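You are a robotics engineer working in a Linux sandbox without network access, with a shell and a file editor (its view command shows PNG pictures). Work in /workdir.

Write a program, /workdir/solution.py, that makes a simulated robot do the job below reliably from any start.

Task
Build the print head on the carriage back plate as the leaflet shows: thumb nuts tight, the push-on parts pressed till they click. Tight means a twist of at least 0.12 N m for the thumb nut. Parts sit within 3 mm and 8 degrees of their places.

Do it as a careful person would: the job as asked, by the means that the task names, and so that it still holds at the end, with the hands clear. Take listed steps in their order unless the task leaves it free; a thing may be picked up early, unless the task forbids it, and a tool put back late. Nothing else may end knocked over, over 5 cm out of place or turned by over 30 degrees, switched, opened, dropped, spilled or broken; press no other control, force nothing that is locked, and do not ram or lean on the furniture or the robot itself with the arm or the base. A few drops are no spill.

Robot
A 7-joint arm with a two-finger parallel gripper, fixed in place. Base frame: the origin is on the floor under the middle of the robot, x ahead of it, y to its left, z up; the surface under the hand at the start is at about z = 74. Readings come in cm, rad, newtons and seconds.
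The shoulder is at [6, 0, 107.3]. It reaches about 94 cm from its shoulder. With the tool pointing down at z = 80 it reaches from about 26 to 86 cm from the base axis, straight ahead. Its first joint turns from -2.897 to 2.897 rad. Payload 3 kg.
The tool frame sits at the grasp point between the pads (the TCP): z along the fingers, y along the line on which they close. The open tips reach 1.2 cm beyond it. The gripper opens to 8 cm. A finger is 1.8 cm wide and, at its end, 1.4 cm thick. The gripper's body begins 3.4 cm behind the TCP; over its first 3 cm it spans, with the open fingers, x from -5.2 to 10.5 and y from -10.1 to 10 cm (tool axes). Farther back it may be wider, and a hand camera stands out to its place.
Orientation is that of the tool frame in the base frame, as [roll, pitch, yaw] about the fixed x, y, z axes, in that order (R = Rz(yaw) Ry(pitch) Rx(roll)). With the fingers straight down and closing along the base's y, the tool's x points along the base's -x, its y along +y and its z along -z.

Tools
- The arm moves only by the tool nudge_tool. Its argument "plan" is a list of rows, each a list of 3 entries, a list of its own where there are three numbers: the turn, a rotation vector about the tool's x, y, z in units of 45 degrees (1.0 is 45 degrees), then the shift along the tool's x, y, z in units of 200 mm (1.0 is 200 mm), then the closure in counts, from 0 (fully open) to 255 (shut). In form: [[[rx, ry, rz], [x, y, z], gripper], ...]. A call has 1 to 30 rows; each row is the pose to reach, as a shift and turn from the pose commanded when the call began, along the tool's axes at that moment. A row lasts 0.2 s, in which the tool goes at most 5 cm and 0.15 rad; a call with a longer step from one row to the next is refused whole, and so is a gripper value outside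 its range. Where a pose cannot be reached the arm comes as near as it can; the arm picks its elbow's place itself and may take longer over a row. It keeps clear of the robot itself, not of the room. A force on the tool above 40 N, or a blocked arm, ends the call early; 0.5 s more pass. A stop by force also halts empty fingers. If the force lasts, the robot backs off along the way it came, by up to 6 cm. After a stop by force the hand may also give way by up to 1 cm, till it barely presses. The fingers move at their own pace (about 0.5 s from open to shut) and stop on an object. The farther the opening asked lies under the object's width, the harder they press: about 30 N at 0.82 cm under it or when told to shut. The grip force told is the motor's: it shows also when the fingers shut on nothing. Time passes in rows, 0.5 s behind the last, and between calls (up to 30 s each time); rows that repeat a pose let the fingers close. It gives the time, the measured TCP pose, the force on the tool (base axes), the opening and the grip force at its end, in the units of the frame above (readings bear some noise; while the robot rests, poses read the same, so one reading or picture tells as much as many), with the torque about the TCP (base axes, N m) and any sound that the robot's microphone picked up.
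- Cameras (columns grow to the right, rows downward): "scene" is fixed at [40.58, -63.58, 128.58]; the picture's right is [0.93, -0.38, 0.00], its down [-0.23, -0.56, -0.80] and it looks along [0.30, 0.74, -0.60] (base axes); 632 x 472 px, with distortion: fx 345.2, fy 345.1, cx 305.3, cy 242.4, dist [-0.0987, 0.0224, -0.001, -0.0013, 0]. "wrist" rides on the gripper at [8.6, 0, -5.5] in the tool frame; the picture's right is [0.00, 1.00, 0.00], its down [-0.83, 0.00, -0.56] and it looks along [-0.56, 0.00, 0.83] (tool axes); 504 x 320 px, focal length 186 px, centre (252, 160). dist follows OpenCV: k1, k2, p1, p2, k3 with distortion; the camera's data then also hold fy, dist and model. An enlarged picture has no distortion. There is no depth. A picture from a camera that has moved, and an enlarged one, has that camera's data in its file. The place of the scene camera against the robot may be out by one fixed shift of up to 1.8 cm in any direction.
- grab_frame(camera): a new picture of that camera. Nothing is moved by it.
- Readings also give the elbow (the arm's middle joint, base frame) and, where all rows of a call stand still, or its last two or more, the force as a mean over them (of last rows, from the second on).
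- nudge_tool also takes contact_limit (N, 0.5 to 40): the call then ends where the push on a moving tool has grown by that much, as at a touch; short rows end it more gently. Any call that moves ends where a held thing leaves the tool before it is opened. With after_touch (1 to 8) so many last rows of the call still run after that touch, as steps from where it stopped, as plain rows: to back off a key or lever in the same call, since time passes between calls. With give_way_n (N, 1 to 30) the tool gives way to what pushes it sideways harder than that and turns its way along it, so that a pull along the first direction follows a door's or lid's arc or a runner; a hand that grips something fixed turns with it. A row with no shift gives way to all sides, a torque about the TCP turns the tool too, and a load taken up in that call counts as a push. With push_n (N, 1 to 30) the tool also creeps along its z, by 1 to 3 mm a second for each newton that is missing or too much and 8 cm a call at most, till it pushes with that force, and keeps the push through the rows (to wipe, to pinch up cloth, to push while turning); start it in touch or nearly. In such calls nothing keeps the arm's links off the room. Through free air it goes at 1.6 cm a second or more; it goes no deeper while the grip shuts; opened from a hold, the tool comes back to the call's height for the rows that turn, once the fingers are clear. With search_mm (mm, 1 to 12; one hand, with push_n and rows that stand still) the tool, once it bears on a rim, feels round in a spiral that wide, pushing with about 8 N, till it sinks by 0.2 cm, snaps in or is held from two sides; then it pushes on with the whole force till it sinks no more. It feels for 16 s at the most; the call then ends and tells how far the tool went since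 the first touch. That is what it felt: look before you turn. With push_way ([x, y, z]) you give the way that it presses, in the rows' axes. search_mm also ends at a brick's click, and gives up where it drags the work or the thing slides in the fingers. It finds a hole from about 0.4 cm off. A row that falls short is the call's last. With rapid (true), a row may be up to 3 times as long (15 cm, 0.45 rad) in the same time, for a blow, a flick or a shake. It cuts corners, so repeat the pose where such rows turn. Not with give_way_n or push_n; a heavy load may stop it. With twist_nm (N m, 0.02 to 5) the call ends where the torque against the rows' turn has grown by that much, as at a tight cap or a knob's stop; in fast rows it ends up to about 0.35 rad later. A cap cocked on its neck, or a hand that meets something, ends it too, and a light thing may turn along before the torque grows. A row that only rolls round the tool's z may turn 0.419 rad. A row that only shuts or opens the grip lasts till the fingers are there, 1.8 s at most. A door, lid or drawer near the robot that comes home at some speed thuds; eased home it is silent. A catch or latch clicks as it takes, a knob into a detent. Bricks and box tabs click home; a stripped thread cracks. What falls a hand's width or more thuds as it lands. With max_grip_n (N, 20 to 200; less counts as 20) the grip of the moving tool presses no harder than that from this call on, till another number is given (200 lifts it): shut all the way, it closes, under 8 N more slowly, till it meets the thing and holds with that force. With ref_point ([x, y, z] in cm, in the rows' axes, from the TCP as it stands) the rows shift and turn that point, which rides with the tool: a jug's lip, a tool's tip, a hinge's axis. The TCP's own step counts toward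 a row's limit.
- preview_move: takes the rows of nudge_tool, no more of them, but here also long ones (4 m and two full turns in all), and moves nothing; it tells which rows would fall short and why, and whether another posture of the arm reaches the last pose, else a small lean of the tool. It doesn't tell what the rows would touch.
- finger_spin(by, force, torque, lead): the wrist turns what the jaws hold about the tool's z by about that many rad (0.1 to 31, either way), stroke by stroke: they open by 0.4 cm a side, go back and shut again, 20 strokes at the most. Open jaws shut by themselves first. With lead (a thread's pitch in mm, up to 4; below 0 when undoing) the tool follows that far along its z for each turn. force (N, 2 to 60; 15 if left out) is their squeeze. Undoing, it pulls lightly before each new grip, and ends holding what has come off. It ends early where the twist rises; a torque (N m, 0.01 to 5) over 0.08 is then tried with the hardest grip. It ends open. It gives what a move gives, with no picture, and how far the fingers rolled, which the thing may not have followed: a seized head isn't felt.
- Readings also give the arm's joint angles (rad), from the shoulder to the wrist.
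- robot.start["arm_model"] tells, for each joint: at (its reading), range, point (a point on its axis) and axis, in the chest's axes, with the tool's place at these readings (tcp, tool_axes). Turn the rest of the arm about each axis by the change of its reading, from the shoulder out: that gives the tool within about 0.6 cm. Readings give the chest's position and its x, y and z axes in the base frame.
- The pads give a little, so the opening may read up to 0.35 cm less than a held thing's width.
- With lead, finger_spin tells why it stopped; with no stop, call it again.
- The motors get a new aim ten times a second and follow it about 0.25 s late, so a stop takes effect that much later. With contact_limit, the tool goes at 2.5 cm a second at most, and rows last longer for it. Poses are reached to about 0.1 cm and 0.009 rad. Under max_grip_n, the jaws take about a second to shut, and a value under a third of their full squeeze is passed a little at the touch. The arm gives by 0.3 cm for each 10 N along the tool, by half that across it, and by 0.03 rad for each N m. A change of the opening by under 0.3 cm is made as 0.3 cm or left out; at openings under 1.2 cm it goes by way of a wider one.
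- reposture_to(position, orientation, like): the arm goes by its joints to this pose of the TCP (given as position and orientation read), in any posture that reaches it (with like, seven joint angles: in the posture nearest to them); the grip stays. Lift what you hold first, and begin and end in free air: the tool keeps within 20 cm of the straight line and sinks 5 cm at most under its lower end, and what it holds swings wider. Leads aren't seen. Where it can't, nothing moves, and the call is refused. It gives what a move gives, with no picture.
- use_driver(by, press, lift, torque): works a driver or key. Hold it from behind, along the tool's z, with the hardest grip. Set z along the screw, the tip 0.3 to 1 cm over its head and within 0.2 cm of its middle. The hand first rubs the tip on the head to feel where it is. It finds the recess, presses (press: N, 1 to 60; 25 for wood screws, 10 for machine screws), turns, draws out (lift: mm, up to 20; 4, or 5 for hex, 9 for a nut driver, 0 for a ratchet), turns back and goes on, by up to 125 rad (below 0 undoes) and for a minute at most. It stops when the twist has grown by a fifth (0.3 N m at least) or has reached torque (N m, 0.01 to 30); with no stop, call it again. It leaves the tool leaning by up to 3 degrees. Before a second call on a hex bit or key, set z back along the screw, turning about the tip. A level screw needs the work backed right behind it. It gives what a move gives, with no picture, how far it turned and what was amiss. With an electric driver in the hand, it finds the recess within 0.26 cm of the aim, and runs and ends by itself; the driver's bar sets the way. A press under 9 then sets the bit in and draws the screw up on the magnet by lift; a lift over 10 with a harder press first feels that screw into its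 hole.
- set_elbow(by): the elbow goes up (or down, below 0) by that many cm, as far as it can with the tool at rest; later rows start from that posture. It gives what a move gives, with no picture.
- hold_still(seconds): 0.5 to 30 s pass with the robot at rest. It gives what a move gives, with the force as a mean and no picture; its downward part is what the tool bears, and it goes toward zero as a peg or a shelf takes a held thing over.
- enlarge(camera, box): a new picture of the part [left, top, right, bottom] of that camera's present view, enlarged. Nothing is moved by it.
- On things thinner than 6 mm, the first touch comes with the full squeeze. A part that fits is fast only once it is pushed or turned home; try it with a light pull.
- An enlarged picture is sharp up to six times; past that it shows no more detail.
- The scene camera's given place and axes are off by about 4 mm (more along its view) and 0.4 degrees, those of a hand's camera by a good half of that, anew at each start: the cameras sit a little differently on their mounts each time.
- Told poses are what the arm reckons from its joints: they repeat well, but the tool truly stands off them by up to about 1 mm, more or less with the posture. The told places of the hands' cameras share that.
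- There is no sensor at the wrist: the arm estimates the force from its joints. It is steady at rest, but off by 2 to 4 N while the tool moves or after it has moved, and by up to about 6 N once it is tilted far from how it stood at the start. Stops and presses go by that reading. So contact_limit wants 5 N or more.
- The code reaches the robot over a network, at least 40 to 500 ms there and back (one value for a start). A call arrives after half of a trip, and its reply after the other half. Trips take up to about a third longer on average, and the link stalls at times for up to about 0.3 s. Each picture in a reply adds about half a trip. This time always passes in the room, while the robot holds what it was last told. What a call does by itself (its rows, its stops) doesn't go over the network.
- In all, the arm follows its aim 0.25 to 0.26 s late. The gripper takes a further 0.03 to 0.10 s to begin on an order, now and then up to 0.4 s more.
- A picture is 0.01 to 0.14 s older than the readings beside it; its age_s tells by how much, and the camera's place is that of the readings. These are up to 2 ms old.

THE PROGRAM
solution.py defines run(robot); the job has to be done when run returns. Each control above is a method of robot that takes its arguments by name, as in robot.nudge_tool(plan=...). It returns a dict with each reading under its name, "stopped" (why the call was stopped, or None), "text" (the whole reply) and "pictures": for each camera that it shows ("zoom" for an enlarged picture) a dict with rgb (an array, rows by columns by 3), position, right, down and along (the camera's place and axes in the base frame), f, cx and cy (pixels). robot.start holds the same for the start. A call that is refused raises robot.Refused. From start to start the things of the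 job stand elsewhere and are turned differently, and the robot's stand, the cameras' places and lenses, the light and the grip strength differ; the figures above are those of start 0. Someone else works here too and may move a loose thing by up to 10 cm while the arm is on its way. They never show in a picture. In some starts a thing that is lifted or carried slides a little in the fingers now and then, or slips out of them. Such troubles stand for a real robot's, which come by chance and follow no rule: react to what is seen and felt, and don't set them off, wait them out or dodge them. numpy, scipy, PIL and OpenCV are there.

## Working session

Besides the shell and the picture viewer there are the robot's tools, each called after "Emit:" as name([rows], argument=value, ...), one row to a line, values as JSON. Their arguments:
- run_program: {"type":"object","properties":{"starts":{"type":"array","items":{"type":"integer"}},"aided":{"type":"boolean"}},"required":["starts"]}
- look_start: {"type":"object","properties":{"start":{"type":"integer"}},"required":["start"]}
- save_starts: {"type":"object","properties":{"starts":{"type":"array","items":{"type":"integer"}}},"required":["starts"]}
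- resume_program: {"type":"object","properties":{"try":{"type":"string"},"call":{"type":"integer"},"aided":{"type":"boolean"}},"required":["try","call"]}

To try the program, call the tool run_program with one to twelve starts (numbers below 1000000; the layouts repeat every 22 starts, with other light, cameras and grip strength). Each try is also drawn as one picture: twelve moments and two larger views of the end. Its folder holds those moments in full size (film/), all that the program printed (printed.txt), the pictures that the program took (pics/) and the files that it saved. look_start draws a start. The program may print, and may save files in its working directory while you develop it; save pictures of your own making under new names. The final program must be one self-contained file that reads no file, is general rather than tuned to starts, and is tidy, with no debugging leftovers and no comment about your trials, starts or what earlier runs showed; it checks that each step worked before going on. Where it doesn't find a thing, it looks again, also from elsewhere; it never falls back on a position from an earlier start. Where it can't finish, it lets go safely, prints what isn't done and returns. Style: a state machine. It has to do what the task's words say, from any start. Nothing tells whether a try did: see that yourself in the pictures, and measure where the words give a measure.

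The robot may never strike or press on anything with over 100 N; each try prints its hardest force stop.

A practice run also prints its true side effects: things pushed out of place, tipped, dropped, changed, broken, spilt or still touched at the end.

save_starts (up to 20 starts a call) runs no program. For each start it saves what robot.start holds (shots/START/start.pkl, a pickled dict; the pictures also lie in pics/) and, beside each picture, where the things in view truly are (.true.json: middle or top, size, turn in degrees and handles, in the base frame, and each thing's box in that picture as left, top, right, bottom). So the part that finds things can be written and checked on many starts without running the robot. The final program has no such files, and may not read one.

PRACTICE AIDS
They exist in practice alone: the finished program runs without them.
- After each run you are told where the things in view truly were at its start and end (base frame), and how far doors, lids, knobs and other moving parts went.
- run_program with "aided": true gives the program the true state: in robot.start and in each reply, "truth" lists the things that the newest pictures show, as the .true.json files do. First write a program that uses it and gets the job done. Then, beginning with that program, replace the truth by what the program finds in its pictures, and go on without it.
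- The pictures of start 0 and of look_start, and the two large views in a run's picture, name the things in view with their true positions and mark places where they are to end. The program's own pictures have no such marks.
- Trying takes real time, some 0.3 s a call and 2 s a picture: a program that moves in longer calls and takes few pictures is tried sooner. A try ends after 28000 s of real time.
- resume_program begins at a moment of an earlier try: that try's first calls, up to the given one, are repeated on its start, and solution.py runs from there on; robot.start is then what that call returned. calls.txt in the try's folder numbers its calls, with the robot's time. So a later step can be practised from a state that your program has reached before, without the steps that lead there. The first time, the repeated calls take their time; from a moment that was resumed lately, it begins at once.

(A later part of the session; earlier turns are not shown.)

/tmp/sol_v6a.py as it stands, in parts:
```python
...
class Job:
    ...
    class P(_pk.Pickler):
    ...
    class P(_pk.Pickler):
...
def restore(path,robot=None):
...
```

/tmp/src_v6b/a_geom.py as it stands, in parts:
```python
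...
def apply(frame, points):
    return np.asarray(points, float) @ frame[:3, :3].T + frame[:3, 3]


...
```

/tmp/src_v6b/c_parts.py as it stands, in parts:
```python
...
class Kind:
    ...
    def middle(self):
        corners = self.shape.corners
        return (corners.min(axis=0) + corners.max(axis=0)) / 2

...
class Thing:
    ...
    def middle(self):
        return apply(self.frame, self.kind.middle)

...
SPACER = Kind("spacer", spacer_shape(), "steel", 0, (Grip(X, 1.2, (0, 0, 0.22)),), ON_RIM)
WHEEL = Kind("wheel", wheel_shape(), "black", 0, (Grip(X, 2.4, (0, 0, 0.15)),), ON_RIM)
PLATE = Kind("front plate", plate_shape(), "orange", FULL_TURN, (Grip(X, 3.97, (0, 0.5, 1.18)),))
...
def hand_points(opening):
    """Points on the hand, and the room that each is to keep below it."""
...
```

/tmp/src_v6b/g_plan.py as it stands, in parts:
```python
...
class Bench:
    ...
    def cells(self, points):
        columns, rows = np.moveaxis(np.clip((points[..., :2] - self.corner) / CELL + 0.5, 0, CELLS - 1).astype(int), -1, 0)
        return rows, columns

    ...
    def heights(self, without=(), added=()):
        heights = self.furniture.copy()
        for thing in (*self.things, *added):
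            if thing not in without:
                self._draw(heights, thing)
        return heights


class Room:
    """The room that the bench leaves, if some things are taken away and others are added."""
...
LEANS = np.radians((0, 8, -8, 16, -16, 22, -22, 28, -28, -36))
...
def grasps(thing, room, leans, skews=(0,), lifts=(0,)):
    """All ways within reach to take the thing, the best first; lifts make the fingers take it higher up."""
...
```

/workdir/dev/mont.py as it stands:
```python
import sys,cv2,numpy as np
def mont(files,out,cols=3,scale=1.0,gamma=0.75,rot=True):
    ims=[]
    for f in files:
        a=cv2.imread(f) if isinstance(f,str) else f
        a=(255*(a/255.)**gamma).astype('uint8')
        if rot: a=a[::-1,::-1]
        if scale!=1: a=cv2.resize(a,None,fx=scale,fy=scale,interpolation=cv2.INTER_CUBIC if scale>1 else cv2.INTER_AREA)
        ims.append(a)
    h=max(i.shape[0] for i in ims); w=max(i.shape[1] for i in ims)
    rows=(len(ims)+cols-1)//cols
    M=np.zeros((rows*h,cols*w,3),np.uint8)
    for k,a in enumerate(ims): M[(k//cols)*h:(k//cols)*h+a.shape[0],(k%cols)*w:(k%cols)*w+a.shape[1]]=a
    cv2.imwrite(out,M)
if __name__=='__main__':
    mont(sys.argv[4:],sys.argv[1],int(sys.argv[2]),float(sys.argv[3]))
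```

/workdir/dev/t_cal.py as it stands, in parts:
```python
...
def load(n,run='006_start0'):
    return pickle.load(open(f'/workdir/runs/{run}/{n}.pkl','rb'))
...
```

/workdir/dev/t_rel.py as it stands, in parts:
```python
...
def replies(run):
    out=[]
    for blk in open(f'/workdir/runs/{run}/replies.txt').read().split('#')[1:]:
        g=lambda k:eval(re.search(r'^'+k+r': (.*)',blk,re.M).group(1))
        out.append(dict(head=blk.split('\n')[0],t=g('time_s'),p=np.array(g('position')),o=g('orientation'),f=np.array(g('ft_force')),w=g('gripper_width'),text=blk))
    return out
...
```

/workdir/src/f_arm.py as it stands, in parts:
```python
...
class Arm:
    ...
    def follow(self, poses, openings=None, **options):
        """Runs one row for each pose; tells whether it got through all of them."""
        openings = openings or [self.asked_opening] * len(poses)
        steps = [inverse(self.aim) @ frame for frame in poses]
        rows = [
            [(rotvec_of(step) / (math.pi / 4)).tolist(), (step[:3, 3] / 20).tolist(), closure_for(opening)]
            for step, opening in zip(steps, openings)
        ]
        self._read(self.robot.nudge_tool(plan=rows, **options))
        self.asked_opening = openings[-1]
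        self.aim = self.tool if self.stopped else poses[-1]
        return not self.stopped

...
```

View /tmp/m.png

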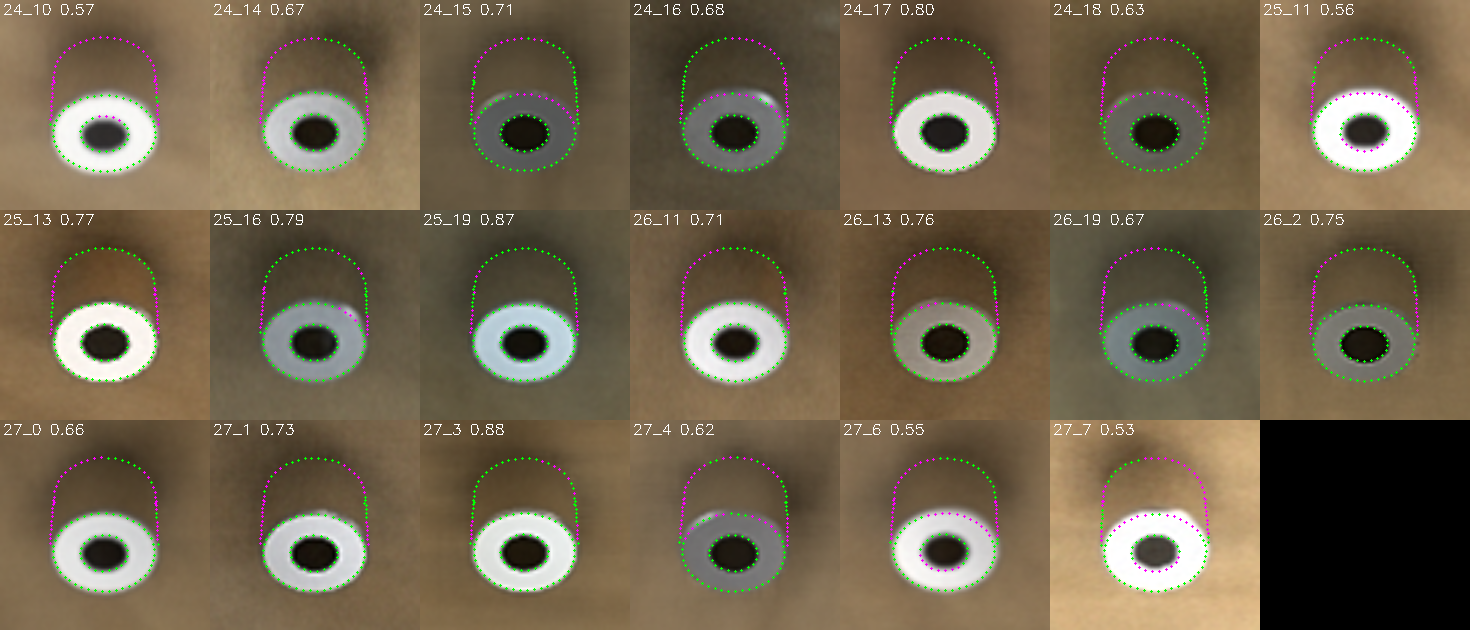

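```bash
cd /workdir && sed -n '/^727 approach/,/^812 likely/p' runs/027_start0/log.txt | cut -c1-420; echo; sed -n '/^1022 approach/,$p' runs/027_start3/log.txt | grep -v "^--" | cut -c1-200 | head -60
```

```text
727 approach yellow duct [61.78 13.48 79.50] shift [-.43 .80 .41] -3.20 0.49 0 0.40
737 close look 0.86 [.00 .02 -.01 -.000 .001 -.000] #158
741 gripped 1.45 30.00 [.02 -.05 -.01 .003 .003 .001]
751 held 0.29 [-.27 .05 -.16 -.001 .024 .001] [.02 .02 .00] #159
751 held 0.30 [1.09 -.01 -1.83 -.001 .367 .001] [.03 .03 .00] #160
754 set down [58.46 -1.46 77.02] False 1.81 -0.16 [1.20 .40 2.10] [.00 1.00 -.00]
-- call 498 real 1026
756 approach yellow duct [58.47 -1.48 75.10] right [.00 1.00 -.00] -1.08 -0.87 0 1.40
757 back off 2.45 [-.39 .46 4.70 -1.08 -.585 .000] {'out of reach, approached as far as the arm can': 'row 2 (row 2: joint 5, 6 at its end (1 is at the shoulder); short by 0.1 cm and 0.105 rad)'} 
776 likely yellow duct []
-- call 519 real 1046
792 likely yellow duct []
-- call 538 real 1062
812 likely yellow duct []

1022 approach yellow duct [43.08 41.27 75.32] shift [.14 .99 -.00] 2.08 0.00 -0.17 0.20
1029 close look 0.99 [.01 -.04 -.00 .001 .001 -.007] #209
1033 gripped 1.45 29.50 [-.05 .02 .28 .002 -.004 .006]
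1036 held 0.22 [.09 -.07 -.04 .001 .009 -.003] [.05 .02 .04] #210
1036 held 0.25 [1.90 -.03 -.49 -.000 .709 -.000] [.07 .05 .04] #211
1038 set down [47.77 32.82 76.41] True 1.80 0.12 [-.70 3.00 1.90] [.00 1.00 .02]
1040 approach yellow duct [47.82 32.76 75.10] right [-.00 1.00 -.00] -0.91 -0.87 0 1.40
1048 close look 1.00 [.45 .33 .01 .000 -.000 .013] #212
1050 back off 2.46 [.03 .07 1.74 -.003 .004 .001]  row 5: touch
1056 scan [48.27 33.10 75.11] [('yellow duct', [48.2, 33.1, 75.1], 1.0)] [] #213
1056 approach yellow duct [48.24 33.15 75.10] right [.00 1.00 -.00] -0.88 -0.87 0 1.40
1062 close look 1.00 [.05 -.02 -.00 .001 .001 -.008] #214
1066 back off 2.39 [.00 .01 1.79 .001 -.001 -.002]  row 5: touch
1071 scan [48.29 33.12 75.10] [('yellow duct', [48.3, 33.1, 75.1], 1.0)] [] #215
1071 approach yellow duct [48.29 33.14 75.10] shift [.00 1.00 -.00] 2.26 0.00 0 1.40
1075 close look 0.99 [-.04 .00 -.00 -.001 .001 -.006] #216
1078 back off 2.42 [.06 -.01 1.75 .001 .002 -.002]  row 4: touch
1082 scan [48.25 33.14 75.09] [('yellow duct', [48.3, 33.1, 75.1], 0.99)] [] #217
1082 approach yellow duct [48.26 33.14 75.10] shift [.00 1.00 -.00] -0.87 0.00 0 1.40
1087 close look 0.99 [.05 -.05 -.02 -.001 .001 -.025] #218
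1090 back off 2.46 [.07 -.01 1.74 -.004 .002 .008]  row 5: touch
1094 scan [48.30 33.07 75.08] [('yellow duct', [48.2, 33.1, 75.1], 1.0)] [] #219
1094 approach yellow duct [48.22 33.15 75.10] shift [.00 1.00 -.00] 2.27 -0.38 0 1.40
1099 close look 1.00 [.09 -.01 -.01 .001 -.001 -.014] #220
1102 back off 2.39 [.02 -.05 1.71 -.001 .001 .002]  row 4: touch
1106 scan [48.30 33.13 75.09] [('yellow duct', [48.3, 33.2, 75.1], 1.0)] [] #221
1106 approach yellow duct [48.30 33.19 75.10] shift [.00 1.00 -.00] 2.26 0.38 0 1.40
1110 close look 0.98 [-.05 .03 -.00 -.001 .001 -.009] #222
1113 back off 2.39 [.01 .01 1.74 .002 -.003 .002]  row 5: touch
1117 scan [48.24 33.21 75.10] [('yellow duct', [48.3, 33.1, 75.1], 1.0)] [] #223
1117 approach yellow duct [48.29 33.13 75.10] shift [.00 1.00 -.00] -0.87 -0.38 0 1.40
1122 close look 1.00 [.02 .04 -.00 .001 .000 -.021] #224
1127 gripped 1.89 29.70 [.06 -.03 .46 .002 .000 .003]
1129 back off 2.48 [.12 -.09 .72 .002 .000 .001]  
1134 scan [48.30 33.14 75.10] [('yellow duct', [48.4, 33.6, 75.1], 1.0)] [] #225
1134 approach yellow duct [48.39 33.55 75.10] shift [.00 1.00 -.00] 2.28 0.00 0 1.40
1138 close look 0.99 [-.00 .05 -.01 -.001 .001 -.011] #226
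1141 back off 2.44 [.00 -.01 1.73 -.003 -.004 -.001]  row 5: touch
1145 scan [48.38 33.59 75.09] [('yellow duct', [48.6, 33.7, 75.1], 1.0)] [] #227
1145 approach yellow duct [48.56 33.68 75.10] shift [.00 1.00 -.00] -0.87 0.00 0 1.40
1150 close look 0.97 [.07 .01 -.01 -.001 .001 -.013] #228
1153 back off 2.42 [.10 .04 1.76 .000 .002 .002]  row 5: touch
1158 scan [48.62 33.68 75.08] [('yellow duct', [48.6, 33.8, 75.1], 0.92)] [] #229
1158 approach yellow duct [48.60 33.76 75.10] seat [.00 .00 1.00] 3.86 0.00 0 1.00
1164 close look 0.65 [-.03 -.05 -.01 -.000 .001 -.024] #230
1164 lies otherwise 0.92 52.80 21.20 [.71 -.84 1.11 -1.42 1.71 2.22] #231
1164 approach yellow duct [47.78 33.03 75.10] shift [.00 1.00 .00] -0.88 0.00 0 1.40
1174 close look 0.80 [.02 .03 -.02 -.001 .002 .002] #232
1174 lies otherwise 0.99 88.10 62.25 [-1.41 1.70 .01 -.004 -.003 -3.14] #233
1174 approach yellow duct [48.60 33.74 75.09] shift [-.00 1.00 -.00] 2.27 -0.63 0 1.40
1182 close look 0.99 [.05 .06 .01 .001 -.001 -.000] #234
1185 back off 2.44 [.03 -.02 1.73 .001 .001 -.002]  row 5: touch
1189 scan [48.66 33.80 75.10] [('yellow duct', [48.6, 33.8, 75.1], 0.98)] [] #235
1189 approach yellow duct [48.60 33.78 75.10] shift [.00 1.00 -.00] -0.87 -0.63 0 1.40
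1195 close look 0.98 [.03 -.00 .01 .000 -.001 -.010] #236
1198 back off 2.37 [.11 -.03 1.72 -.004 .003 -.001]  row 5: touch
1204 scan [48.62 33.76 75.11] [('yellow duct', [48.6, 34.0, 75.1], 0.98)] [] #237
1204 approach yellow duct [48.65 33.97 75.10] shift [.00 1.00 -.00] 2.26 -0.14 0 1.40
1208 close look 0.99 [.05 .05 -.01 .002 -.001 -.011] #238
1211 back off 2.44 [.02 .01 1.76 -.001 -.001 .002]  row 5: touch
```

```bash
cd /workdir && awk '/^#4(8[0-9]|9[0-9]) |^#5[0-2][0-9] /{p=1} /^#53[0-9] /{p=0} p' runs/027_start0/replies.txt | grep -E "^#|^position|^orientation|joint angles|out of reach|^elbow" | cut -c1-170 | paste -sd' ' | sed 's/ #/\n#/g' | sed 's/nudge_tool//; s/position: //; s/orientation: //; s/joint angles: //; s/out of reach, approached as far as the arm can//' | cut -c1-260 | head -50; grep -l "out of reach" runs/*/replies.txt
```

```text
#480  {'plan': 11} [62.62, 14.32, 87.9] [3.14, 0.002, -2.599] [0.778, 0.44, -0.539, 2.086, 0.349, 0.702, -0.532] elbow: [23.11, 10.91, 132.89]
#482  {'plan': 11} [61.52, 14.76, 87.96] [3.14, -0.005, -1.201] [0.56, 0.372, -0.3, 2.129, 0.168, 0.663, -1.794] elbow: [23.21, 7.89, 133.9]
#484  {'plan': 17} [64.04, 10.87, 85.74] [-2.434, 0.836, 0.4] [-0.028, 1.054, 0.082, 1.061, 0.389, 1.96, -3.201] elbow: [37.5, -0.21, 115.8]
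#485  {'plan': 1} [64.08, 10.87, 84.21] [-2.434, 0.834, 0.4] [-0.028, 1.084, 0.086, 1.047, 0.384, 1.946, -3.206] elbow: [37.82, -0.19, 114.81]
#487  {'plan': 1} [63.69, 11.22, 83.33] [-2.435, 0.836, 0.4] [-0.024, 1.082, 0.087, 1.073, 0.384, 1.922, -3.211] elbow: [37.82, -0.09, 114.9]
#488  {'plan': 6, 'contact_limit': 12} [62.52, 12.59, 80.98] [-2.433, 0.836, 0.4] [-0.01, 1.077, 0.094, 1.147, 0.386, 1.848, -3.22] elbow: [37.72, 0.41, 115.02]
#489  {'plan': 1, 'max_grip_n': 100} [62.53, 12.59, 80.99] [-2.434, 0.836, 0.4] [-0.01, 1.077, 0.094, 1.147, 0.386, 1.848, -3.22] elbow: [37.72, 0.41, 115.02]
#490  {'plan': 2} [62.49, 12.66, 85.75] [-2.435, 0.838, 0.398] [0.003, 0.984, 0.07, 1.189, 0.414, 1.901, -3.208] elbow: [36.9, 0.71, 117.89]
#491  {'plan': 22} [60.48, 3.95, 85.75] [-2.906, 0.666, -2.405] [0.122, 0.339, 0.012, 2.248, 2.302, 0.197, -2.782] elbow: [24.09, 2.3, 134.36]
#492  {'plan': 15} [58.33, -1.58, 85.71] [3.129, 0.491, 2.066] [0.621, 0.695, -0.515, 1.81, 2.868, -0.574, -1.614] elbow: [29.3, 11.7, 127.02]
#493  {'plan': 2} [58.51, -1.48, 78.84] [-3.14, 0.489, 2.065] [0.532, 0.827, -0.372, 1.768, 2.71, -0.517, -1.407] elbow: [32.11, 11.9, 122.99]
#496  {'plan': 9, 'contact_limit': 6} [58.46, -1.47, 76.86] [-3.14, 0.488, 2.066] [0.489, 0.857, -0.298, 1.768, 2.594, -0.506, -1.286] elbow: [32.81, 11.5, 122.01]
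#497  {'plan': 1, 'max_grip_n': 100} [58.46, -1.47, 76.86] [-3.14, 0.488, 2.066] [0.489, 0.857, -0.298, 1.768, 2.594, -0.506, -1.286] elbow: [32.81, 11.5, 122.01]
#498  {'plan': 1} [58.48, -1.44, 80.88] [-3.14, 0.488, 2.066] [0.463, 0.761, -0.271, 1.799, 2.574, -0.562, -1.314] elbow: [31.59, 10.3, 124.69]
#499  {'plan': 11} [58.36, -1.55, 80.66] [3.138, 0.354, 2.066] [0.363, 0.75, -0.264, 1.742, 2.848, -0.571, -1.649] elbow: [32.4, 7.69, 125.0] : row 2 (row 2: joint 5, 6 at its end (1 is at the shoulder); short by 0.1 cm and 0.105 rad)
#500  {'plan': 1} [58.23, -1.62, 81.62] [3.124, 0.354, 2.061] [0.363, 0.719, -0.264, 1.765, 2.841, -0.565, -1.646] elbow: [31.81, 7.49, 125.8] : row 1 (row 1: joint 5, 6 at its end (1 is at the shoulder); short by 3.1 cm and 0.0 rad)
#501  {'plan': 14} [58.71, -1.46, 84.89] [3.129, 0.262, 2.454] [0.11, 0.6, -0.035, 1.792, 2.855, -0.569, -2.145] elbow: [30.51, 2.39, 128.7] : row 5 (row 5: joint 5, 6 at its end (1 is at the shoulder); short by 1.0 cm and 0.105 rad)
#502  {'plan': 8} [58.68, -1.44, 85.25] [3.122, 0.251, 2.488] [0.07, 0.588, 0.0, 1.796, 2.859, -0.572, -2.196] elbow: [30.41, 1.69, 128.99] : row 1 (row 1: joint 5, 6 at its end (1 is at the shoulder); short by 0.7 cm and 0.052 rad)
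#503  {'plan': 9} [58.21, -1.55, 86.71] [3.122, 0.243, 2.646] [-0.03, 0.541, 0.098, 1.829, 2.847, -0.572, -2.367] elbow: [29.29, 0.11, 130.1] : row 2 (row 2: joint 5, 6 at its end (1 is at the shoulder); short by 0.7 cm and 0.052 rad)
#504  {'plan': 5} [58.0, -1.53, 87.37] [3.117, 0.241, 2.695] [-0.07, 0.522, 0.136, 1.843, 2.848, -0.574, -2.426] elbow: [28.9, -0.49, 130.6] : row 1 (row 1: joint 5, 6 at its end (1 is at the shoulder); short by 0.9 cm and 0.052 rad)
#505  {'plan': 6} [56.23, -2.1, 90.64] [3.126, 0.258, 2.992] [-0.278, 0.414, 0.321, 1.936, 2.861, -0.569, -2.773] elbow: [25.78, -2.89, 133.1] : row 3 (row 3: joint 5, 6 at its end (1 is at the shoulder); short by 0.9 cm and 0.052 rad)
#506  {'plan': 2} [55.85, -1.95, 91.38] [3.126, 0.266, 3.014] [-0.297, 0.387, 0.342, 1.955, 2.868, -0.569, -2.8] elbow: [25.11, -2.9, 133.6] : row 1 (row 1: joint 5, 6 at its end (1 is at the shoulder); short by 2.0 cm and 0.035 rad)
#507  {'plan': 8} [55.62, -1.99, 91.25] [3.124, 0.258, 2.969] [-0.276, 0.386, 0.323, 1.96, 2.862, -0.571, -2.745] elbow: [25.08, -2.71, 133.61] : row 1 (row 1: joint 5, 6 at its end (1 is at the shoulder); short by 0.3 cm and 0.052 rad)
#508  {'plan': 4} [55.52, -1.96, 91.28] [3.124, 0.258, 2.969] [-0.276, 0.382, 0.323, 1.965, 2.862, -0.569, -2.745] elbow: [25.1, -2.68, 133.69] : row 1 (row 1: joint 5, 6 at its end (1 is at the shoulder); short by 0.6 cm and 0.07 rad)
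#509  {'plan': 7} [55.2, -1.82, 91.35] [3.124, 0.26, 2.928] [-0.255, 0.372, 0.307, 1.977, 2.857, -0.569, -2.691] elbow: [24.8, -2.3, 133.9] : row 1 (row 1: joint 5, 6 at its end (1 is at the shoulder); short by 0.4 cm and 0.052 rad)
#510  {'plan': 3} [54.96, -1.89, 91.46] [3.124, 0.26, 2.939] [-0.264, 0.365, 0.314, 1.986, 2.861, -0.567, -2.705] elbow: [24.61, -2.4, 134.0] : row 1 (row 1: joint 5, 6 at its end (1 is at the shoulder); short by 1.2 cm and 0.07 rad)
#511  {'plan': 6} [54.18, -1.2, 92.01] [3.121, 0.26, 2.833] [-0.197, 0.333, 0.272, 2.016, 2.845, -0.572, -2.555] elbow: [23.89, -1.29, 134.62] : row 2 (row 2: joint 5, 6 at its end (1 is at the shoulder); short by 1.3 cm and 0.105 rad)
#512  {'plan': 15} [54.4, -1.12, 91.91] [3.122, 0.26, 2.891] [-0.229, 0.34, 0.302, 2.007, 2.852, -0.571, -2.623] elbow: [24.11, -1.71, 134.41] : row 1 (row 1: joint 5, 6 at its end (1 is at the shoulder); short by 0.4 cm and 0.052 rad)
#513  {'plan': 4} [54.55, -1.15, 91.94] [3.12, 0.26, 2.889] [-0.23, 0.344, 0.302, 2.002, 2.852, -0.572, -2.625] elbow: [24.2, -1.8, 134.4] : row 1 (row 1: joint 5, 6 at its end (1 is at the shoulder); short by 2.6 cm and 0.087 rad)
#514  {'plan': 14} [55.09, -1.24, 91.95] [3.124, 0.26, 3.007] [-0.304, 0.363, 0.365, 1.981, 2.866, -0.576, -2.773] elbow: [24.51, -2.7, 134.1] : row 2 (row 2: joint 5, 6 at its end (1 is at the shoulder); short by 0.9 cm and 0.122 rad)
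#515  {'plan': 2} [55.19, -1.28, 91.91] [3.124, 0.265, 3.014] [-0.305, 0.363, 0.367, 1.981, 2.861, -0.571, -2.775] elbow: [24.51, -2.7, 134.1] : row 1 (row 1: joint 5, 6 at its end (1 is at the shoulder); short by 3.7 cm and 0.087 rad)
#516  {'plan': 12} [55.72, -1.61, 92.01] [3.122, 0.274, 3.14] [-0.405, 0.38, 0.45, 1.965, 2.875, -0.569, -2.941] elbow: [24.57, -3.98, 133.9] : row 2 (row 2: joint 5, 6 at its end (1 is at the shoulder); short by 1.0 cm and 0.122 rad)
#517  {'plan': 2} [55.86, -1.5, 92.25] [3.123, 0.276, 3.138] [-0.405, 0.382, 0.454, 1.958, 2.875, -0.574, -2.939] elbow: [24.57, -3.98, 133.9] : row 1 (row 1: joint 5, 6 at its end (1 is at the shoulder); short by 2.3 cm and 0.017 rad)
#518  {'plan': 12} [56.52, -2.56, 92.62] [3.133, 0.302, -2.976] [-0.552, 0.405, 0.576, 1.944, 2.871, -0.571, -3.147] elbow: [24.41, -6.01, 133.6] : row 2 (row 2: joint 5, 6 at its end (1 is at the shoulder); short by 0.7 cm and 0.052 rad)
#519  {'plan': 11} [56.91, -3.49, 93.27] [3.14, 0.331, -2.866] [-0.677, 0.421, 0.677, 1.936, 2.876, -0.569, -3.299] elbow: [23.9, -7.7, 133.48] : row 2 (row 2: joint 5, 6 at its end (1 is at the shoulder); short by 1.3 cm and 0.105 rad)
#520  {'plan': 6} [57.04, -3.17, 93.38] [-3.136, 0.326, -2.855] [-0.658, 0.422, 0.672, 1.929, 2.864, -0.578, -3.288] elbow: [24.01, -7.52, 133.5] : row 1 (row 1: joint 5, 6 at its end (1 is at the shoulder); short by 2.9 cm and 0.07 rad)
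#521  {'plan': 6} [57.07, -2.65, 93.43] [-3.131, 0.333, -2.853] [-0.646, 0.414, 0.67, 1.937, 2.859, -0.567, -3.269] elbow: [24.0, -7.11, 133.6] : row 1 (row 1: joint 5, 6 at its end (1 is at the shoulder); short by 2.7 cm and 0.052 rad)
#522  {'plan': 5} [57.1, -2.04, 93.56] [-3.131, 0.333, -2.845] [-0.637, 0.412, 0.675, 1.937, 2.854, -0.569, -3.262] elbow: [24.0, -6.9, 133.7] : row 1 (row 1: joint 5, 6 at its end (1 is at the shoulder); short by 3.0 cm and 0.07 rad)
#523  {'plan': 5} [57.11, -1.26, 93.67] [-3.124, 0.328, -2.843] [-0.606, 0.408, 0.667, 1.937, 2.84, -0.574, -3.227] elbow: [24.1, -6.29, 133.71] : row 1 (row 1: joint 5, 6 at its end (1 is at the shoulder); short by 2.8 cm and 0.035 rad)
#524  {'plan': 4} [57.04, -0.01, 94.0] [-3.119, 0.335, -2.82] [-0.59, 0.394, 0.679, 1.948, 2.833, -0.569, -3.215] elbow: [23.91, -5.8, 134.01] : row 1 (row 1: joint 5, 6 at its end (1 is at the shoulder); short by 2.5 cm and 0.052 rad)
#525  {'plan': 4} [56.8, 1.81, 94.41] [-3.119, 0.335, -2.822] [-0.553, 0.379, 0.681, 1.957, 2.824, -0.572, -3.163] elbow: [23.7, -4.81, 134.31] : row 1 (row 1: joint 5, 6 at its end (1 is at the shoulder); short by 1.9 cm and 0.017 rad)
#526  {'plan': 9} [56.7, 2.27, 94.41] [-3.114, 0.328, -2.848] [-0.475, 0.361, 0.607, 1.957, 2.845, -0.571, -3.138] elbow: [23.7, -3.79, 134.51] : row 1 (row 1: joint 5, 6 at its end (1 is at the shoulder); short by 0.9 cm and 0.07 rad)
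#527  {'plan': 4} [56.57, 2.65, 94.52] [-3.112, 0.328, -2.846] [-0.468, 0.358, 0.609, 1.96, 2.843, -0.572, -3.128] elbow: [23.59, -3.61, 134.5] : row 1 (row 1: joint 5, 6 at its end (1 is at the shoulder); short by 2.8 cm and 0.087 rad)
#528  {'plan': 8} [56.43, 3.44, 94.63] [-3.114, 0.328, -2.899] [-0.412, 0.344, 0.578, 1.969, 2.824, -0.571, -3.03] elbow: [23.48, -2.71, 134.69] : row 1 (row 1: joint 5, 6 at its end (1 is at the shoulder); short by 0.8 cm and 0.052 rad)
#529  {'plan': 3} [56.06, 4.38, 94.4] [-3.112, 0.323, -2.892] [-0.353, 0.333, 0.527, 1.976, 2.85, -0.567, -3.04] elbow: [23.51, -1.99, 134.8] : row 1 (row 1: joint 5, 6 at its end (1 is at the shoulder); short by 2.9 cm and 0.07 rad)
runs/017_start9/replies.txt
runs/024_start10/replies.txt
runs/027_start0/replies.txt
```

```bash
cd /workdir && cat > dev/t_joints.py <<'E'
import glob,re,sys,numpy as np
np.set_printoptions(precision=2,suppress=True,linewidth=200)
for f in sorted(glob.glob('/workdir/runs/*/replies.txt')):
    run=f.split('/')[-2]
    if run[:3]<sys.argv[1]: continue
    t=open(f).read(); J=np.array([eval(x) for x in re.findall(r'^joint angles: (.*)',t,re.M)])
    if len(J): print(run,'j5',np.abs(J[:,4]).max().round(2),'j6min',J[:,5].min().round(2),'j3',np.abs(J[:,2]).max().round(2),'j7',J[:,6].min().round(2),J[:,6].max().round(2),'short',t.count('out of reach'))
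E
python3 dev/t_joints.py 020; grep -B12 "out of reach" runs/024_start10/replies.txt | grep -E "^#|^position|^orientation|joint angles|out of reach" | cut -c1-200 | head -20; python3 - <<'E'
import pickle
s=pickle.load(open('/workdir/shots/0/start.pkl','rb'))
m=s['arm_model']; print(m)
E
```

```text
020_start10 j5 0.86 j6min 0.19 j3 0.89 j7 -2.47 1.83 short 0
020_start11 j5 1.13 j6min -0.0 j3 0.79 j7 -2.87 1.7 short 0
020_start2 j5 1.56 j6min 0.08 j3 1.48 j7 -3.34 1.6 short 0
020_start5 j5 0.78 j6min 0.04 j3 0.73 j7 -3.04 1.58 short 0
020_start7 j5 0.96 j6min 0.11 j3 0.93 j7 -2.89 1.74 short 0
020_start8 j5 1.2 j6min -0.02 j3 0.78 j7 -3.05 1.65 short 0
021_start10 j5 1.29 j6min -0.11 j3 1.11 j7 -2.75 2.08 short 0
021_start12 j5 0.97 j6min 0.03 j3 0.8 j7 -3.14 1.58 short 0
021_start13 j5 1.06 j6min 0.01 j3 1.03 j7 -3.04 1.59 short 0
021_start14 j5 0.89 j6min 0.07 j3 0.83 j7 -3.0 1.61 short 0
021_start5 j5 0.38 j6min 0.03 j3 0.37 j7 -1.57 1.2 short 0
021_start9 j5 1.21 j6min 0.13 j3 1.0 j7 -2.97 1.77 short 0
022_start15 j5 0.48 j6min 0.65 j3 0.58 j7 -1.38 1.33 short 0
022_start16 j5 0.39 j6min 0.6 j3 0.52 j7 -1.43 1.31 short 0
022_start17 j5 0.39 j6min 0.67 j3 0.47 j7 -1.44 1.24 short 0
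022_start18 j5 0.67 j6min 0.65 j3 0.76 j7 -1.28 1.43 short 0
022_start19 j5 0.48 j6min 0.59 j3 0.62 j7 -1.37 1.35 short 0
024_start10 j5 1.12 j6min -0.0 j3 1.09 j7 -2.43 2.07 short 1
024_start14 j5 0.85 j6min -0.0 j3 0.78 j7 -3.02 1.62 short 0
024_start15 j5 1.14 j6min -0.12 j3 1.06 j7 -2.96 1.64 short 0
024_start16 j5 1.3 j6min 0.09 j3 0.81 j7 -3.12 1.58 short 0
024_start17 j5 1.11 j6min -0.15 j3 1.07 j7 -2.88 1.76 short 0
024_start18 j5 1.16 j6min -0.08 j3 0.91 j7 -2.95 1.67 short 0
025_start11 j5 1.44 j6min 0.13 j3 2.19 j7 -2.93 1.48 short 0
025_start13 j5 1.25 j6min 0.01 j3 1.16 j7 -2.98 1.95 short 0
025_start16 j5 1.58 j6min -0.03 j3 1.26 j7 -2.84 1.31 short 0
025_start19 j5 0.86 j6min -0.06 j3 0.73 j7 -1.48 1.43 short 0
026_start11 j5 1.08 j6min -0.12 j3 0.72 j7 -2.73 1.3 short 0
026_start13 j5 1.27 j6min -0.07 j3 1.06 j7 -2.98 2.08 short 0
026_start19 j5 1.39 j6min -0.07 j3 1.23 j7 -2.52 1.49 short 0
026_start2 j5 0.98 j6min 0.02 j3 0.99 j7 -2.88 1.59 short 0
027_start0 j5 2.88 j6min -0.58 j3 1.64 j7 -3.66 1.28 short 332
027_start1 j5 0.41 j6min -0.06 j3 0.67 j7 -1.61 1.19 short 0
027_start3 j5 1.03 j6min -0.02 j3 0.74 j7 -2.86 1.42 short 0
027_start4 j5 1.19 j6min -0.02 j3 1.03 j7 -1.9 1.79 short 0
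027_start6 j5 0.61 j6min 0.08 j3 0.58 j7 -2.65 1.43 short 0
027_start7 j5 1.09 j6min 0.15 j3 1.07 j7 -2.88 2.07 short 0
#463 nudge_tool {'plan': 9, 'contact_limit': 6}
position: [0.53, 46.51, 77.73]
orientation: [-3.142, 0.52, -2.759]
joint angles: [2.594, 0.576, -0.773, 2.473, -0.557, 0.246, 2.072]
out of reach, approached as far as the arm can: row 2 (row 2: the arm would meet the robot's body; short by 0.4 cm and 0.0 rad)
{'at': [0.01309, -0.24068, -0.25325, 2.28097, -0.06789, 1.09519, -0.20333], 'range': [[-2.86234, 2.86234], [-1.72788, 1.72788], [-2.86234, 2.86234], [0.10472, 3.03687], [-2.86234, 2.86234], [-0.57596, 3.12414], [-3.64774, 2.07694]], 'point': [[6.0, 0.0, 0.0], [6.0, 0.0, 0.0], [-1.53, -0.1, 30.69], [6.25, -2.06, 32.59], [43.27, -10.22, 22.31], [43.27, -10.22, 22.31], [51.89, -11.99, 11.61]], 'axis': [[0.0, 0.0, 1.0], [-0.0131, 0.9999, 0.0], [-0.2383, -0.0031, 0.9712], [0.2306, 0.9712, 0.0597], [0.8707, -0.1786, -0.4582], [0.2006, 0.9797, -0.0007], [-0.0006, -0.0005, -1.0]], 'slides': [False, False, False, False, False, False, False], 'tcp': [51.88, -12.0, 1.61], 'tool_axes': [[-1.0, -0.0013, 0.0006], [-0.0013, 1.0, -0.0005], [-0.0006, -0.0005, -1.0]]}
```

```bash
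cd /workdir && sed -n '/^294 LOST/,/^376 /p' runs/027_start1/log.txt | cut -c1-250; cat dev/t_sim.py | head -40; cat dev/ed.py; python3 dev/mont.py /tmp/m.png 3 1.0 runs/027_start1/n062.jpg runs/027_start1/n063.jpg runs/027_start1/n064.jpg
```

```text
294 LOST front plate [60.56 6.52 81.26] rel [-.05 .05 7.27] from [55.92 -10.76 76.37]  injected drop
296 base back plate 0.88 [136.00] [.01 -.01 .01 -.000 .000 .004] #55
296 CHECK front plate 0.15 [802.00] [-.04 .00 .89 .005 .011 .001] #56
299 base back plate 0.85 [136.00] [-.03 .00 -.00 -.000 .000 -.001] #57
299 CHECK front plate 0.16 [848.00] [.06 .06 1.19 -.002 .020 -.001] #58
303 scan [60.53 6.53 78.37] [] [] #59
308 scan [55.57 5.93 78.37] [] [] #60
314 scan [65.50 7.12 78.37] [] [] #61
314 likely front plate [58.30 -5.00 74.30]
328 examine front plate [58.33 -4.97 74.30] 0.79 0.99 [58.47 -6.36 76.43] [-.20 -.03 .98] 73.97 #62 #63 #64
-- call 180 real 372
-- call 180 real 372
351 scan [58.47 -6.36 76.43] [] [] #65
355 scan [53.50 -5.75 76.43] [] [] #66
361 scan [63.43 -6.96 76.43] [('wheel', [63.8, -7.8, 75.2], 0.68)] [] #67
361 likely front plate [58.10 -6.20 74.30]
376 examine front plate [58.07 -6.16 74.30] 0.81 0.98 [58.47 -6.35 76.51] [-.20 -.03 .98] 74.03 #68 #69 #70
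# offline: plan the whole job from the first checkpoint of each run, with no physics
exec(open('/workdir/dev/t_feat.py').read().split("def features")[0])
def simulate(job,out):
    b=job.bench; early=hemmed_in(b,job.steps)
    for step in job.steps:
        for tries in range(8):
            if step.thing: break
            early=[t for t in early if t in b.loose]; plan=None
            while early and not plan:
                plan=plan_for(early[:1],None,b); early.pop(0)
            plan=plan or plan_for([t for t in b.loose if t.kind is step.kind],b.seat_of(step),b)
            if not plan: out.append('NO PLAN '+step.kind.name); return
            t=plan.thing; g=plan.grasp; b.loose.remove(t)
            if plan.drag is not None: b.add(Thing(t.kind,shift(*DRAG*unit(plan.drag))@t.frame)); out.append(f'DRAG {t.kind.name} lean {g.lean:.2f} room {g.room}')
            elif plan.to_seat: step.thing=Thing(step.kind,b.seat_of(step)); b.mounted.append(step.thing)
            else:
                tool=setting_down(plan,plan.hold,b.seat_of(next(s for s in job.steps if s.kind is t.kind)),b)
                if tool is None: out.append('NO ROOM '+t.kind.name); return
                b.add(Thing(t.kind,settled(t.kind,tool@plan.hold)))
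                if not plan.turn_up: out.append(f"{t.kind.name}{'' if t.kind is step.kind else '*'}"+(f' l{g.lean:.2f}' if abs(g.lean)>.3 else '')+(f' SKEW{g.skew:.2f}' if g.skew else '')+(f' r{g.room:.1f}' if g.room<.6 else ''))
        if not step.thing: out.append('LOOP '+step.kind.name); return
def one(run):
    f=sorted(glob.glob(f'/workdir/runs/{run}/state*.z'),key=lambda f:int(f.split('state')[1][:-2]))[0]
    job=restore(f); job.steps=leaflet(); job.bench._raise_furniture(); out=[]
    if run=='021_start14':
        for t in job.bench.loose:
            if t.kind is GUARD and t.middle[0]>70: t.kind=FAN
    for k in KINDS:
        L=sorted([t for t in job.bench.loose if t.kind is k],key=lambda t:-t.share)
        for t in L[sum(s.kind is k for s in job.steps):]: job.bench.loose.remove(t)
    t0=time.time(); simulate(job,out)
    return f"{run} {time.time()-t0:.0f}s: "+'; '.join(out)
runs=[r for r in RUNS if glob.glob(f'/workdir/runs/{r}/state*.z')]; runs=list({r.split('start')[1]:r for r in runs}.values())
if len(sys.argv)>1 and sys.argv[1]=='go':
    from multiprocessing import Pool
    import __main__; __main__.one=one; one.__module__='__main__'
    with Pool(2) as P: print('\n'.join(P.map(one,runs,1)))
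import glob
def sub(letter,a,b):
    p=glob.glob(f'/workdir/src/{letter}_*.py')[0] if len(letter)==1 else letter
    s=open(p).read(); assert s.count(a)==1,(p,a,s.count(a)); open(p,'w').write(s.replace(a,b))
def between(letter,start,end,new):
    p=glob.glob(f'/workdir/src/{letter}_*.py')[0]
    s=open(p).read(); assert s.count(start)==1,(start,s.count(start)); i=s.index(start); j=s.index(end,i) if end else len(s)
    open(p,'w').write(s[:i]+new+s[j:])
```

View /tmp/m.png

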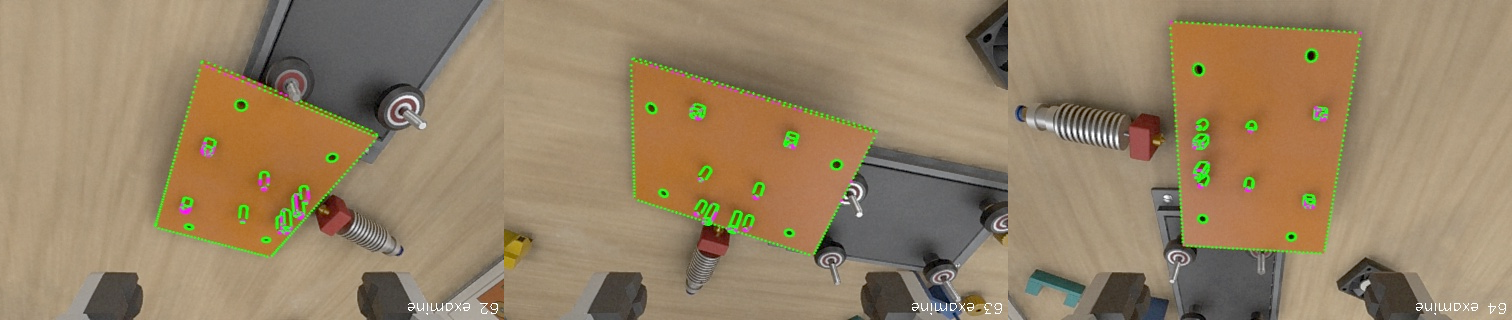

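```bash
cd /workdir && cat > /tmp/t.py <<'E'
__name__='x'
exec(open('/workdir/dev/t_rel.py').read())
job=restore('/workdir/runs/027_start1/state180.z'); b=job.bench
print([(t.kind.name,t.middle.round(1)) for t in b.loose if t.kind in(PLATE,WHEEL,SPACER)])
t=[t for t in b.loose if t.kind is PLATE][0]; room=Room(b,[t])
for g in grasps(t,room,LEANS)[:8]:
    print(round(g.heading,2),round(g.lean,2),g.room)
    points,below=hand_points(round(g.opening,1)); P=apply(g.tool,points); d=room.layers[0][b.cells(P)]+below-P[:,2]; i=d.argmax(); print('   ',points[i],P[i],d[i],b.furniture[b.cells(P[i])])
cv2.imwrite('/tmp/m.png',cv2.applyColorMap((np.sqrt(b.heights()/30)*255).astype('u1'),cv2.COLORMAP_TURBO)[::-1])
E
python3 /tmp/t.py
```

```text
[('front plate', array([58.5, -6.4, 76.4]))]
-0.02 0.14 -2.4680924157149775
    [0.9  2.45 1.2 ] [58.29 -3.91 76.73] 2.4680924157149775 5.2
-0.02 0.0 -2.5221738207723803
    [-0.9   2.45  1.2 ] [59.92 -3.94 76.68] 2.5221738207723803 5.2
-0.02 0.28 -2.47441419701741
    [0.9  2.45 1.2 ] [58.48 -3.91 76.73] 2.47441419701741 5.2
-0.02 -0.14 -2.51632140063586
    [-0.9   2.45  1.2 ] [59.74 -3.94 76.68] 2.51632140063586 5.2
-3.16 -0.14 -2.4680924157149775
    [-0.9  -2.45  1.2 ] [58.29 -3.91 76.73] 2.4680924157149775 5.2
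-0.02 -0.28 -2.509999619333442
    [-0.9   2.45  1.2 ] [59.55 -3.93 76.69] 2.509999619333442 5.2
-3.16 0.0 -2.5221738207723803
    [ 0.9  -2.45  1.2 ] [59.92 -3.94 76.68] 2.5221738207723803 5.2
-3.16 -0.28 -2.47441419701741
    [-0.9  -2.45  1.2 ] [58.48 -3.91 76.73] 2.47441419701741 5.2
```

View /tmp/m.png

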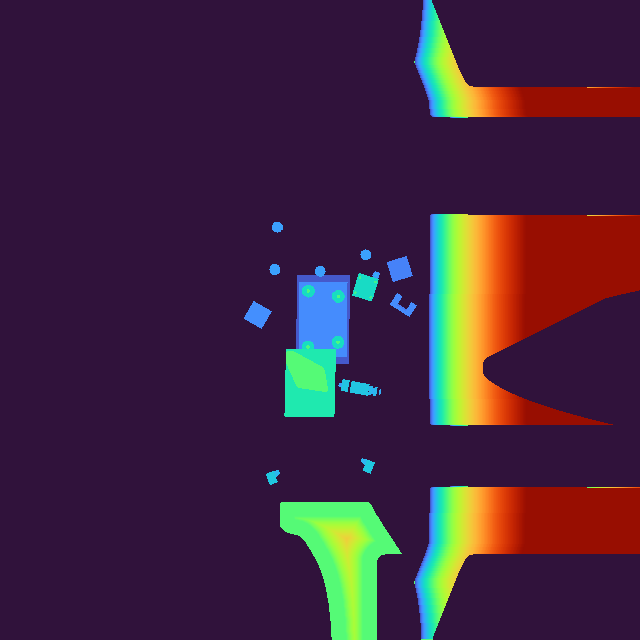

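```bash
cd /workdir && sed -n '/^358 approach/,/^438 /p' runs/027_start3/log.txt | cut -c1-200; echo; sed -n '/approach hot end/,/examine/p' runs/024_start14/log.txt | head -30 | cut -c1-200; echo; for f in runs/02[4-7]*/log.txt; do echo -n "${f:5:11} "; grep -A8 "approach hot end.*seat" $f | grep -E " (held|lower|nudge) " | cut -d' ' -f2- | cut -c1-90 | paste -sd' ' | cut -c1-230; done
```

```text
358 approach hot end [38.04 44.38 77.05] shift [.01 .60 .80] 1.28 -0.63 0 1.00
376 close look 0.88 [.02 .03 -.05 -.002 .002 -.005] #92
381 gripped 2.14 30.20 [.05 .02 -.03 .000 .003 -.002]
385 held 0.84 [-.19 .02 .02 .000 -.018 .000] [.03 .01 .01] #93
388 set down [25.77 46.82 75.87] False 1.60 0.03 [1.40 2.60 .50] [.00 .02 1.00]
-- call 278 real 581
389 approach hot end [27.05 48.40 75.08] seat [.00 .00 1.00] 0.91 0.00 0 1.40
391 close look 0.84 [-.03 -.03 .00 .001 -.001 .010] #94
395 gripped 2.16 29.40 [-.03 -.00 -.00 -.004 .001 -.001]
398 held 0.69 [-.14 -.02 .11 .000 .032 .008] [.03 .01 .00] #95
398 base front plate 0.87 [106.00] [.03 .04 -.03 -.000 .000 .002] #96
399 over [-.01 .05 .01 .004 -.004 -.004]
403 lower 0.03 of 1.30 [.04 .01 .03 .008 -.006 -.005] [-2.60 -1.20 7.80]  
405 base front plate 0.81 [437.00] [.01 -.00 -.01 -.000 .000 -.002] #97
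405 CHECK hot end 0.62 [737.00] [-.05 -.05 .21 .010 -.008 .012] #98
410 push touch [.01 -.02 .65 -.000 -.003 .003]  row 13: touch
413 push 14 [.05 .05 .59 .002 -.005 .003] [-3.70 -.80 8.40]  
414 base front plate 0.81 [537.00] [.01 .04 -.02 -.000 .000 .002] #99
414 CHECK hot end 0.53 [784.00] [.10 .10 .28 .001 .002 .006] #100
416 base front plate 0.79 [542.00] [-.00 -.03 -.01 -.000 .000 -.001] #101
416 CHECK hot end 0.54 [859.00] [-.06 -.05 .59 .005 -.002 -.011] #102
419 scan [42.29 51.27 79.23] [] [('wheel', [55.0, 57.0], 0.51), ('spacer', [46.0, 57.0], 0.65)] #103
422 scan [39.40 47.19 79.23] [('spacer', [48.6, 56.1, 74.6], 0.68)] [] #104
427 gone spacer [48.56 56.11 74.60] 0.00
427 scan [45.18 55.35 79.23] [] [] #105
427 likely hot end [40.10 49.10 80.00]
438 examine hot end [40.09 49.07 80.00] 0.84 0.81 [42.17 51.14 79.71] [-.99 .13 .01] 78.18 #106 #107 #108

708 approach hot end [53.66 -5.89 75.08] shift [.00 -.00 1.00] 0.69 -0.28 0 1.00
712 close look 0.77 [.01 -.02 -.01 -.001 .001 .002] #95
716 gripped 2.05 43.00 [-.04 .01 -.00 .004 .000 -.000]
720 held 0.82 [-.15 -.00 .10 -.000 -.014 .000] [.02 .01 .00] #96
722 set down [54.49 -.48 75.79] False 1.62 0.02 [1.40 -1.10 .20] [.01 .01 1.00]
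-- call 380 real 1343
724 approach hot end [54.32 -.47 75.08] seat [-.00 -.00 1.00] -0.01 0.00 0 1.40
726 close look 0.82 [-.13 -.03 -.01 -.000 .001 -.001] #97
730 gripped 2.13 43.10 [.03 .01 -.08 .002 -.002 -.001]
733 held 0.83 [-.05 .01 .03 .000 -.000 -.002] [.04 .02 .00] #98
733 base front plate 0.89 [101.00] [.07 -.04 -.01 .000 .000 .002] #99
734 over [-.02 -.03 -.06 -.001 .001 .002]
738 lower 0.14 of 1.30 [.08 .06 .14 .001 -.009 .000] [-.50 -2.20 6.40]  
740 base front plate 0.73 [425.00] [-.08 .02 -.02 .000 .000 .006] #100
740 CHECK hot end 0.58 [753.00] [.11 .05 .30 -.007 -.008 .002] #101
745 push touch [.10 .04 .72 .002 -.000 -.002]  row 13: touch
747 push 14 [.10 .03 .69 .004 -.002 -.002] [.20 -2.50 5.50]  
749 base front plate 0.76 [548.00] [.05 -.00 -.00 .000 .000 -.001] #102
749 CHECK hot end 0.52 [788.00] [.00 .04 .22 .002 -.005 -.008] #103
751 base front plate 0.74 [574.00] [-.02 .03 -.01 .000 .000 -.001] #104
751 CHECK hot end 0.59 [821.00] [-.06 .04 .43 .002 -.023 -.016] #105
757 push touch [.07 -.01 .74 -.006 -.002 -.002]  row 14: touch
759 push 14 [.08 -.00 .71 -.006 -.004 -.002] [.90 -3.10 5.90]  
761 base front plate 0.73 [550.00] [.01 .02 .01 .000 .000 .001] #106
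761 CHECK hot end 0.53 [778.00] [.10 .04 .25 .006 .013 -.011] #107
763 base front plate 0.74 [577.00] [-.00 -.00 -.01 -.000 .000 .000] #108
763 CHECK hot end 0.54 [827.00] [.11 .04 .44 .008 .026 -.021] #109
766 scan [61.18 21.58 79.16] [] [] #110
769 scan [56.52 19.76 79.16] [('spacer', [68.9, 21.6, 74.5], 0.6)] [] #111
774 gone spacer [68.92 21.59 74.50] 0.00

024_start10 held 0.84 [-.12 -.01 -.01 .000 .002 -.000] [.04 .01 .00] #110 lower 0.01 of 1.30 [-.03 .09 .01 .001 .004 -.002] [.30 -2.50 3.60]  
024_start14 held 0.83 [-.05 .01 .03 .000 -.000 -.002] [.04 .02 .00] #98 lower 0.14 of 1.30 [.08 .06 .14 .001 -.009 .000] [-.50 -2.20 6.40]   held 0.82 [-.04 -.00 .02 .000 .003 .004] [.04 .02 .00] #119 lower -0.02 of 1.30 [.02 .00 -.02 .003 -.
024_start15 held 0.87 [.00 -.01 .02 .001 .003 -.003] [.03 .01 .00] #95 lower -0.03 of 1.30 [-.02 -.04 -.03 -.001 -.001 .003] [-.90 -1.00 5.00]  
024_start16 held 0.84 [.01 .01 .00 .001 .003 .001] [.03 .01 .00] #83 lower 0.00 of 1.30 [.01 .04 .00 -.001 .000 -.005] [-2.30 .20 6.90]  
024_start17 held 0.85 [.05 .01 -.01 .000 .003 -.003] [.03 .01 .00] #85 lower 0.01 of 1.30 [.08 .00 .01 .005 .002 .001] [-3.00 -2.80 6.40]  
024_start18 held 0.80 [.01 -.02 -.01 -.000 .002 -.006] [.01 .01 .00] #92 lower 0.02 of 1.30 [-.01 .01 .02 -.000 -.002 .004] [-1.80 .30 4.40]  
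025_start11 
025_start13 held 0.76 [-.03 -.01 .06 .000 -.007 .000] [.04 .02 .00] #292 lower -0.10 of 1.30 [.10 -.01 -.10 -.000 -.003 .004] [2.50 .00 5.50]  
025_start16 held 0.84 [.00 .01 .02 .000 -.001 .006] [.03 .01 .00] #105 lower -0.07 of 1.30 [.05 .06 -.07 .002 .001 -.003] [-4.20 .30 6.60]  
025_start19 
026_start11 held 0.78 [.04 .00 -.00 -.000 -.001 -.004] [.02 .01 .00] #105 lower 0.02 of 1.30 [.02 .05 .02 -.001 -.003 -.002] [-1.70 -2.60 6.50]  
026_start13 held 0.85 [-.03 -.01 .00 .000 .002 -.004] [.03 .01 .00] #137 lower 0.10 of 1.30 [-.03 .04 .10 .005 -.009 .003] [-1.50 .90 6.80]  
026_start19 held 0.81 [.05 .01 .00 .000 .002 .003] [.01 .01 .00] #143 lower 0.03 of 1.30 [.05 -.01 .03 .000 -.003 .000] [-1.30 -2.30 5.70]  
026_start2/ held 0.83 [-.01 -.00 -.03 -.000 .001 -.006] [.01 .01 .00] #106 lower -0.01 of 1.30 [.09 -.01 -.01 -.001 -.003 -.000] [-1.10 -.90 7.50] {'stops so far': '
027_start0/ held 0.82 [-.03 .01 .01 .000 .003 -.003] [.04 .02 .00] #95 lower -0.01 of 1.30 [.10 .03 -.01 .001 -.001 .002] [-2.40 -2.20 5.80]  
027_start1/ 
027_start3/ held 0.69 [-.14 -.02 .11 .000 .032 .008] [.03 .01 .00] #95 lower 0.03 of 1.30 [.04 .01 .03 .008 -.006 -.005] [-2.60 -1.20 7.80]   held 0.82 [.03 -.00 -.05 -.000 .004 -.005] [.03 .01 .00] #175 lower -0.02 of 1.30 [.02 .05 -.02 .001
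027_start4/ held 0.85 [-.07 -.00 .02 .001 .003 .006] [.03 .01 .00] #101 lower -0.00 of 1.30 [.06 .04 -.00 .002 .001 -.001] [-2.90 -.90 6.80]  
027_start6/ 
027_start7/ held 0.81 [.01 -.02 -.01 .000 .003 -.001] [.01 .01 .00] #91 lower -0.00 of 1.30 [.01 .04 -.00 .004 .002 .003] [.50 -.30 3.20]  
```

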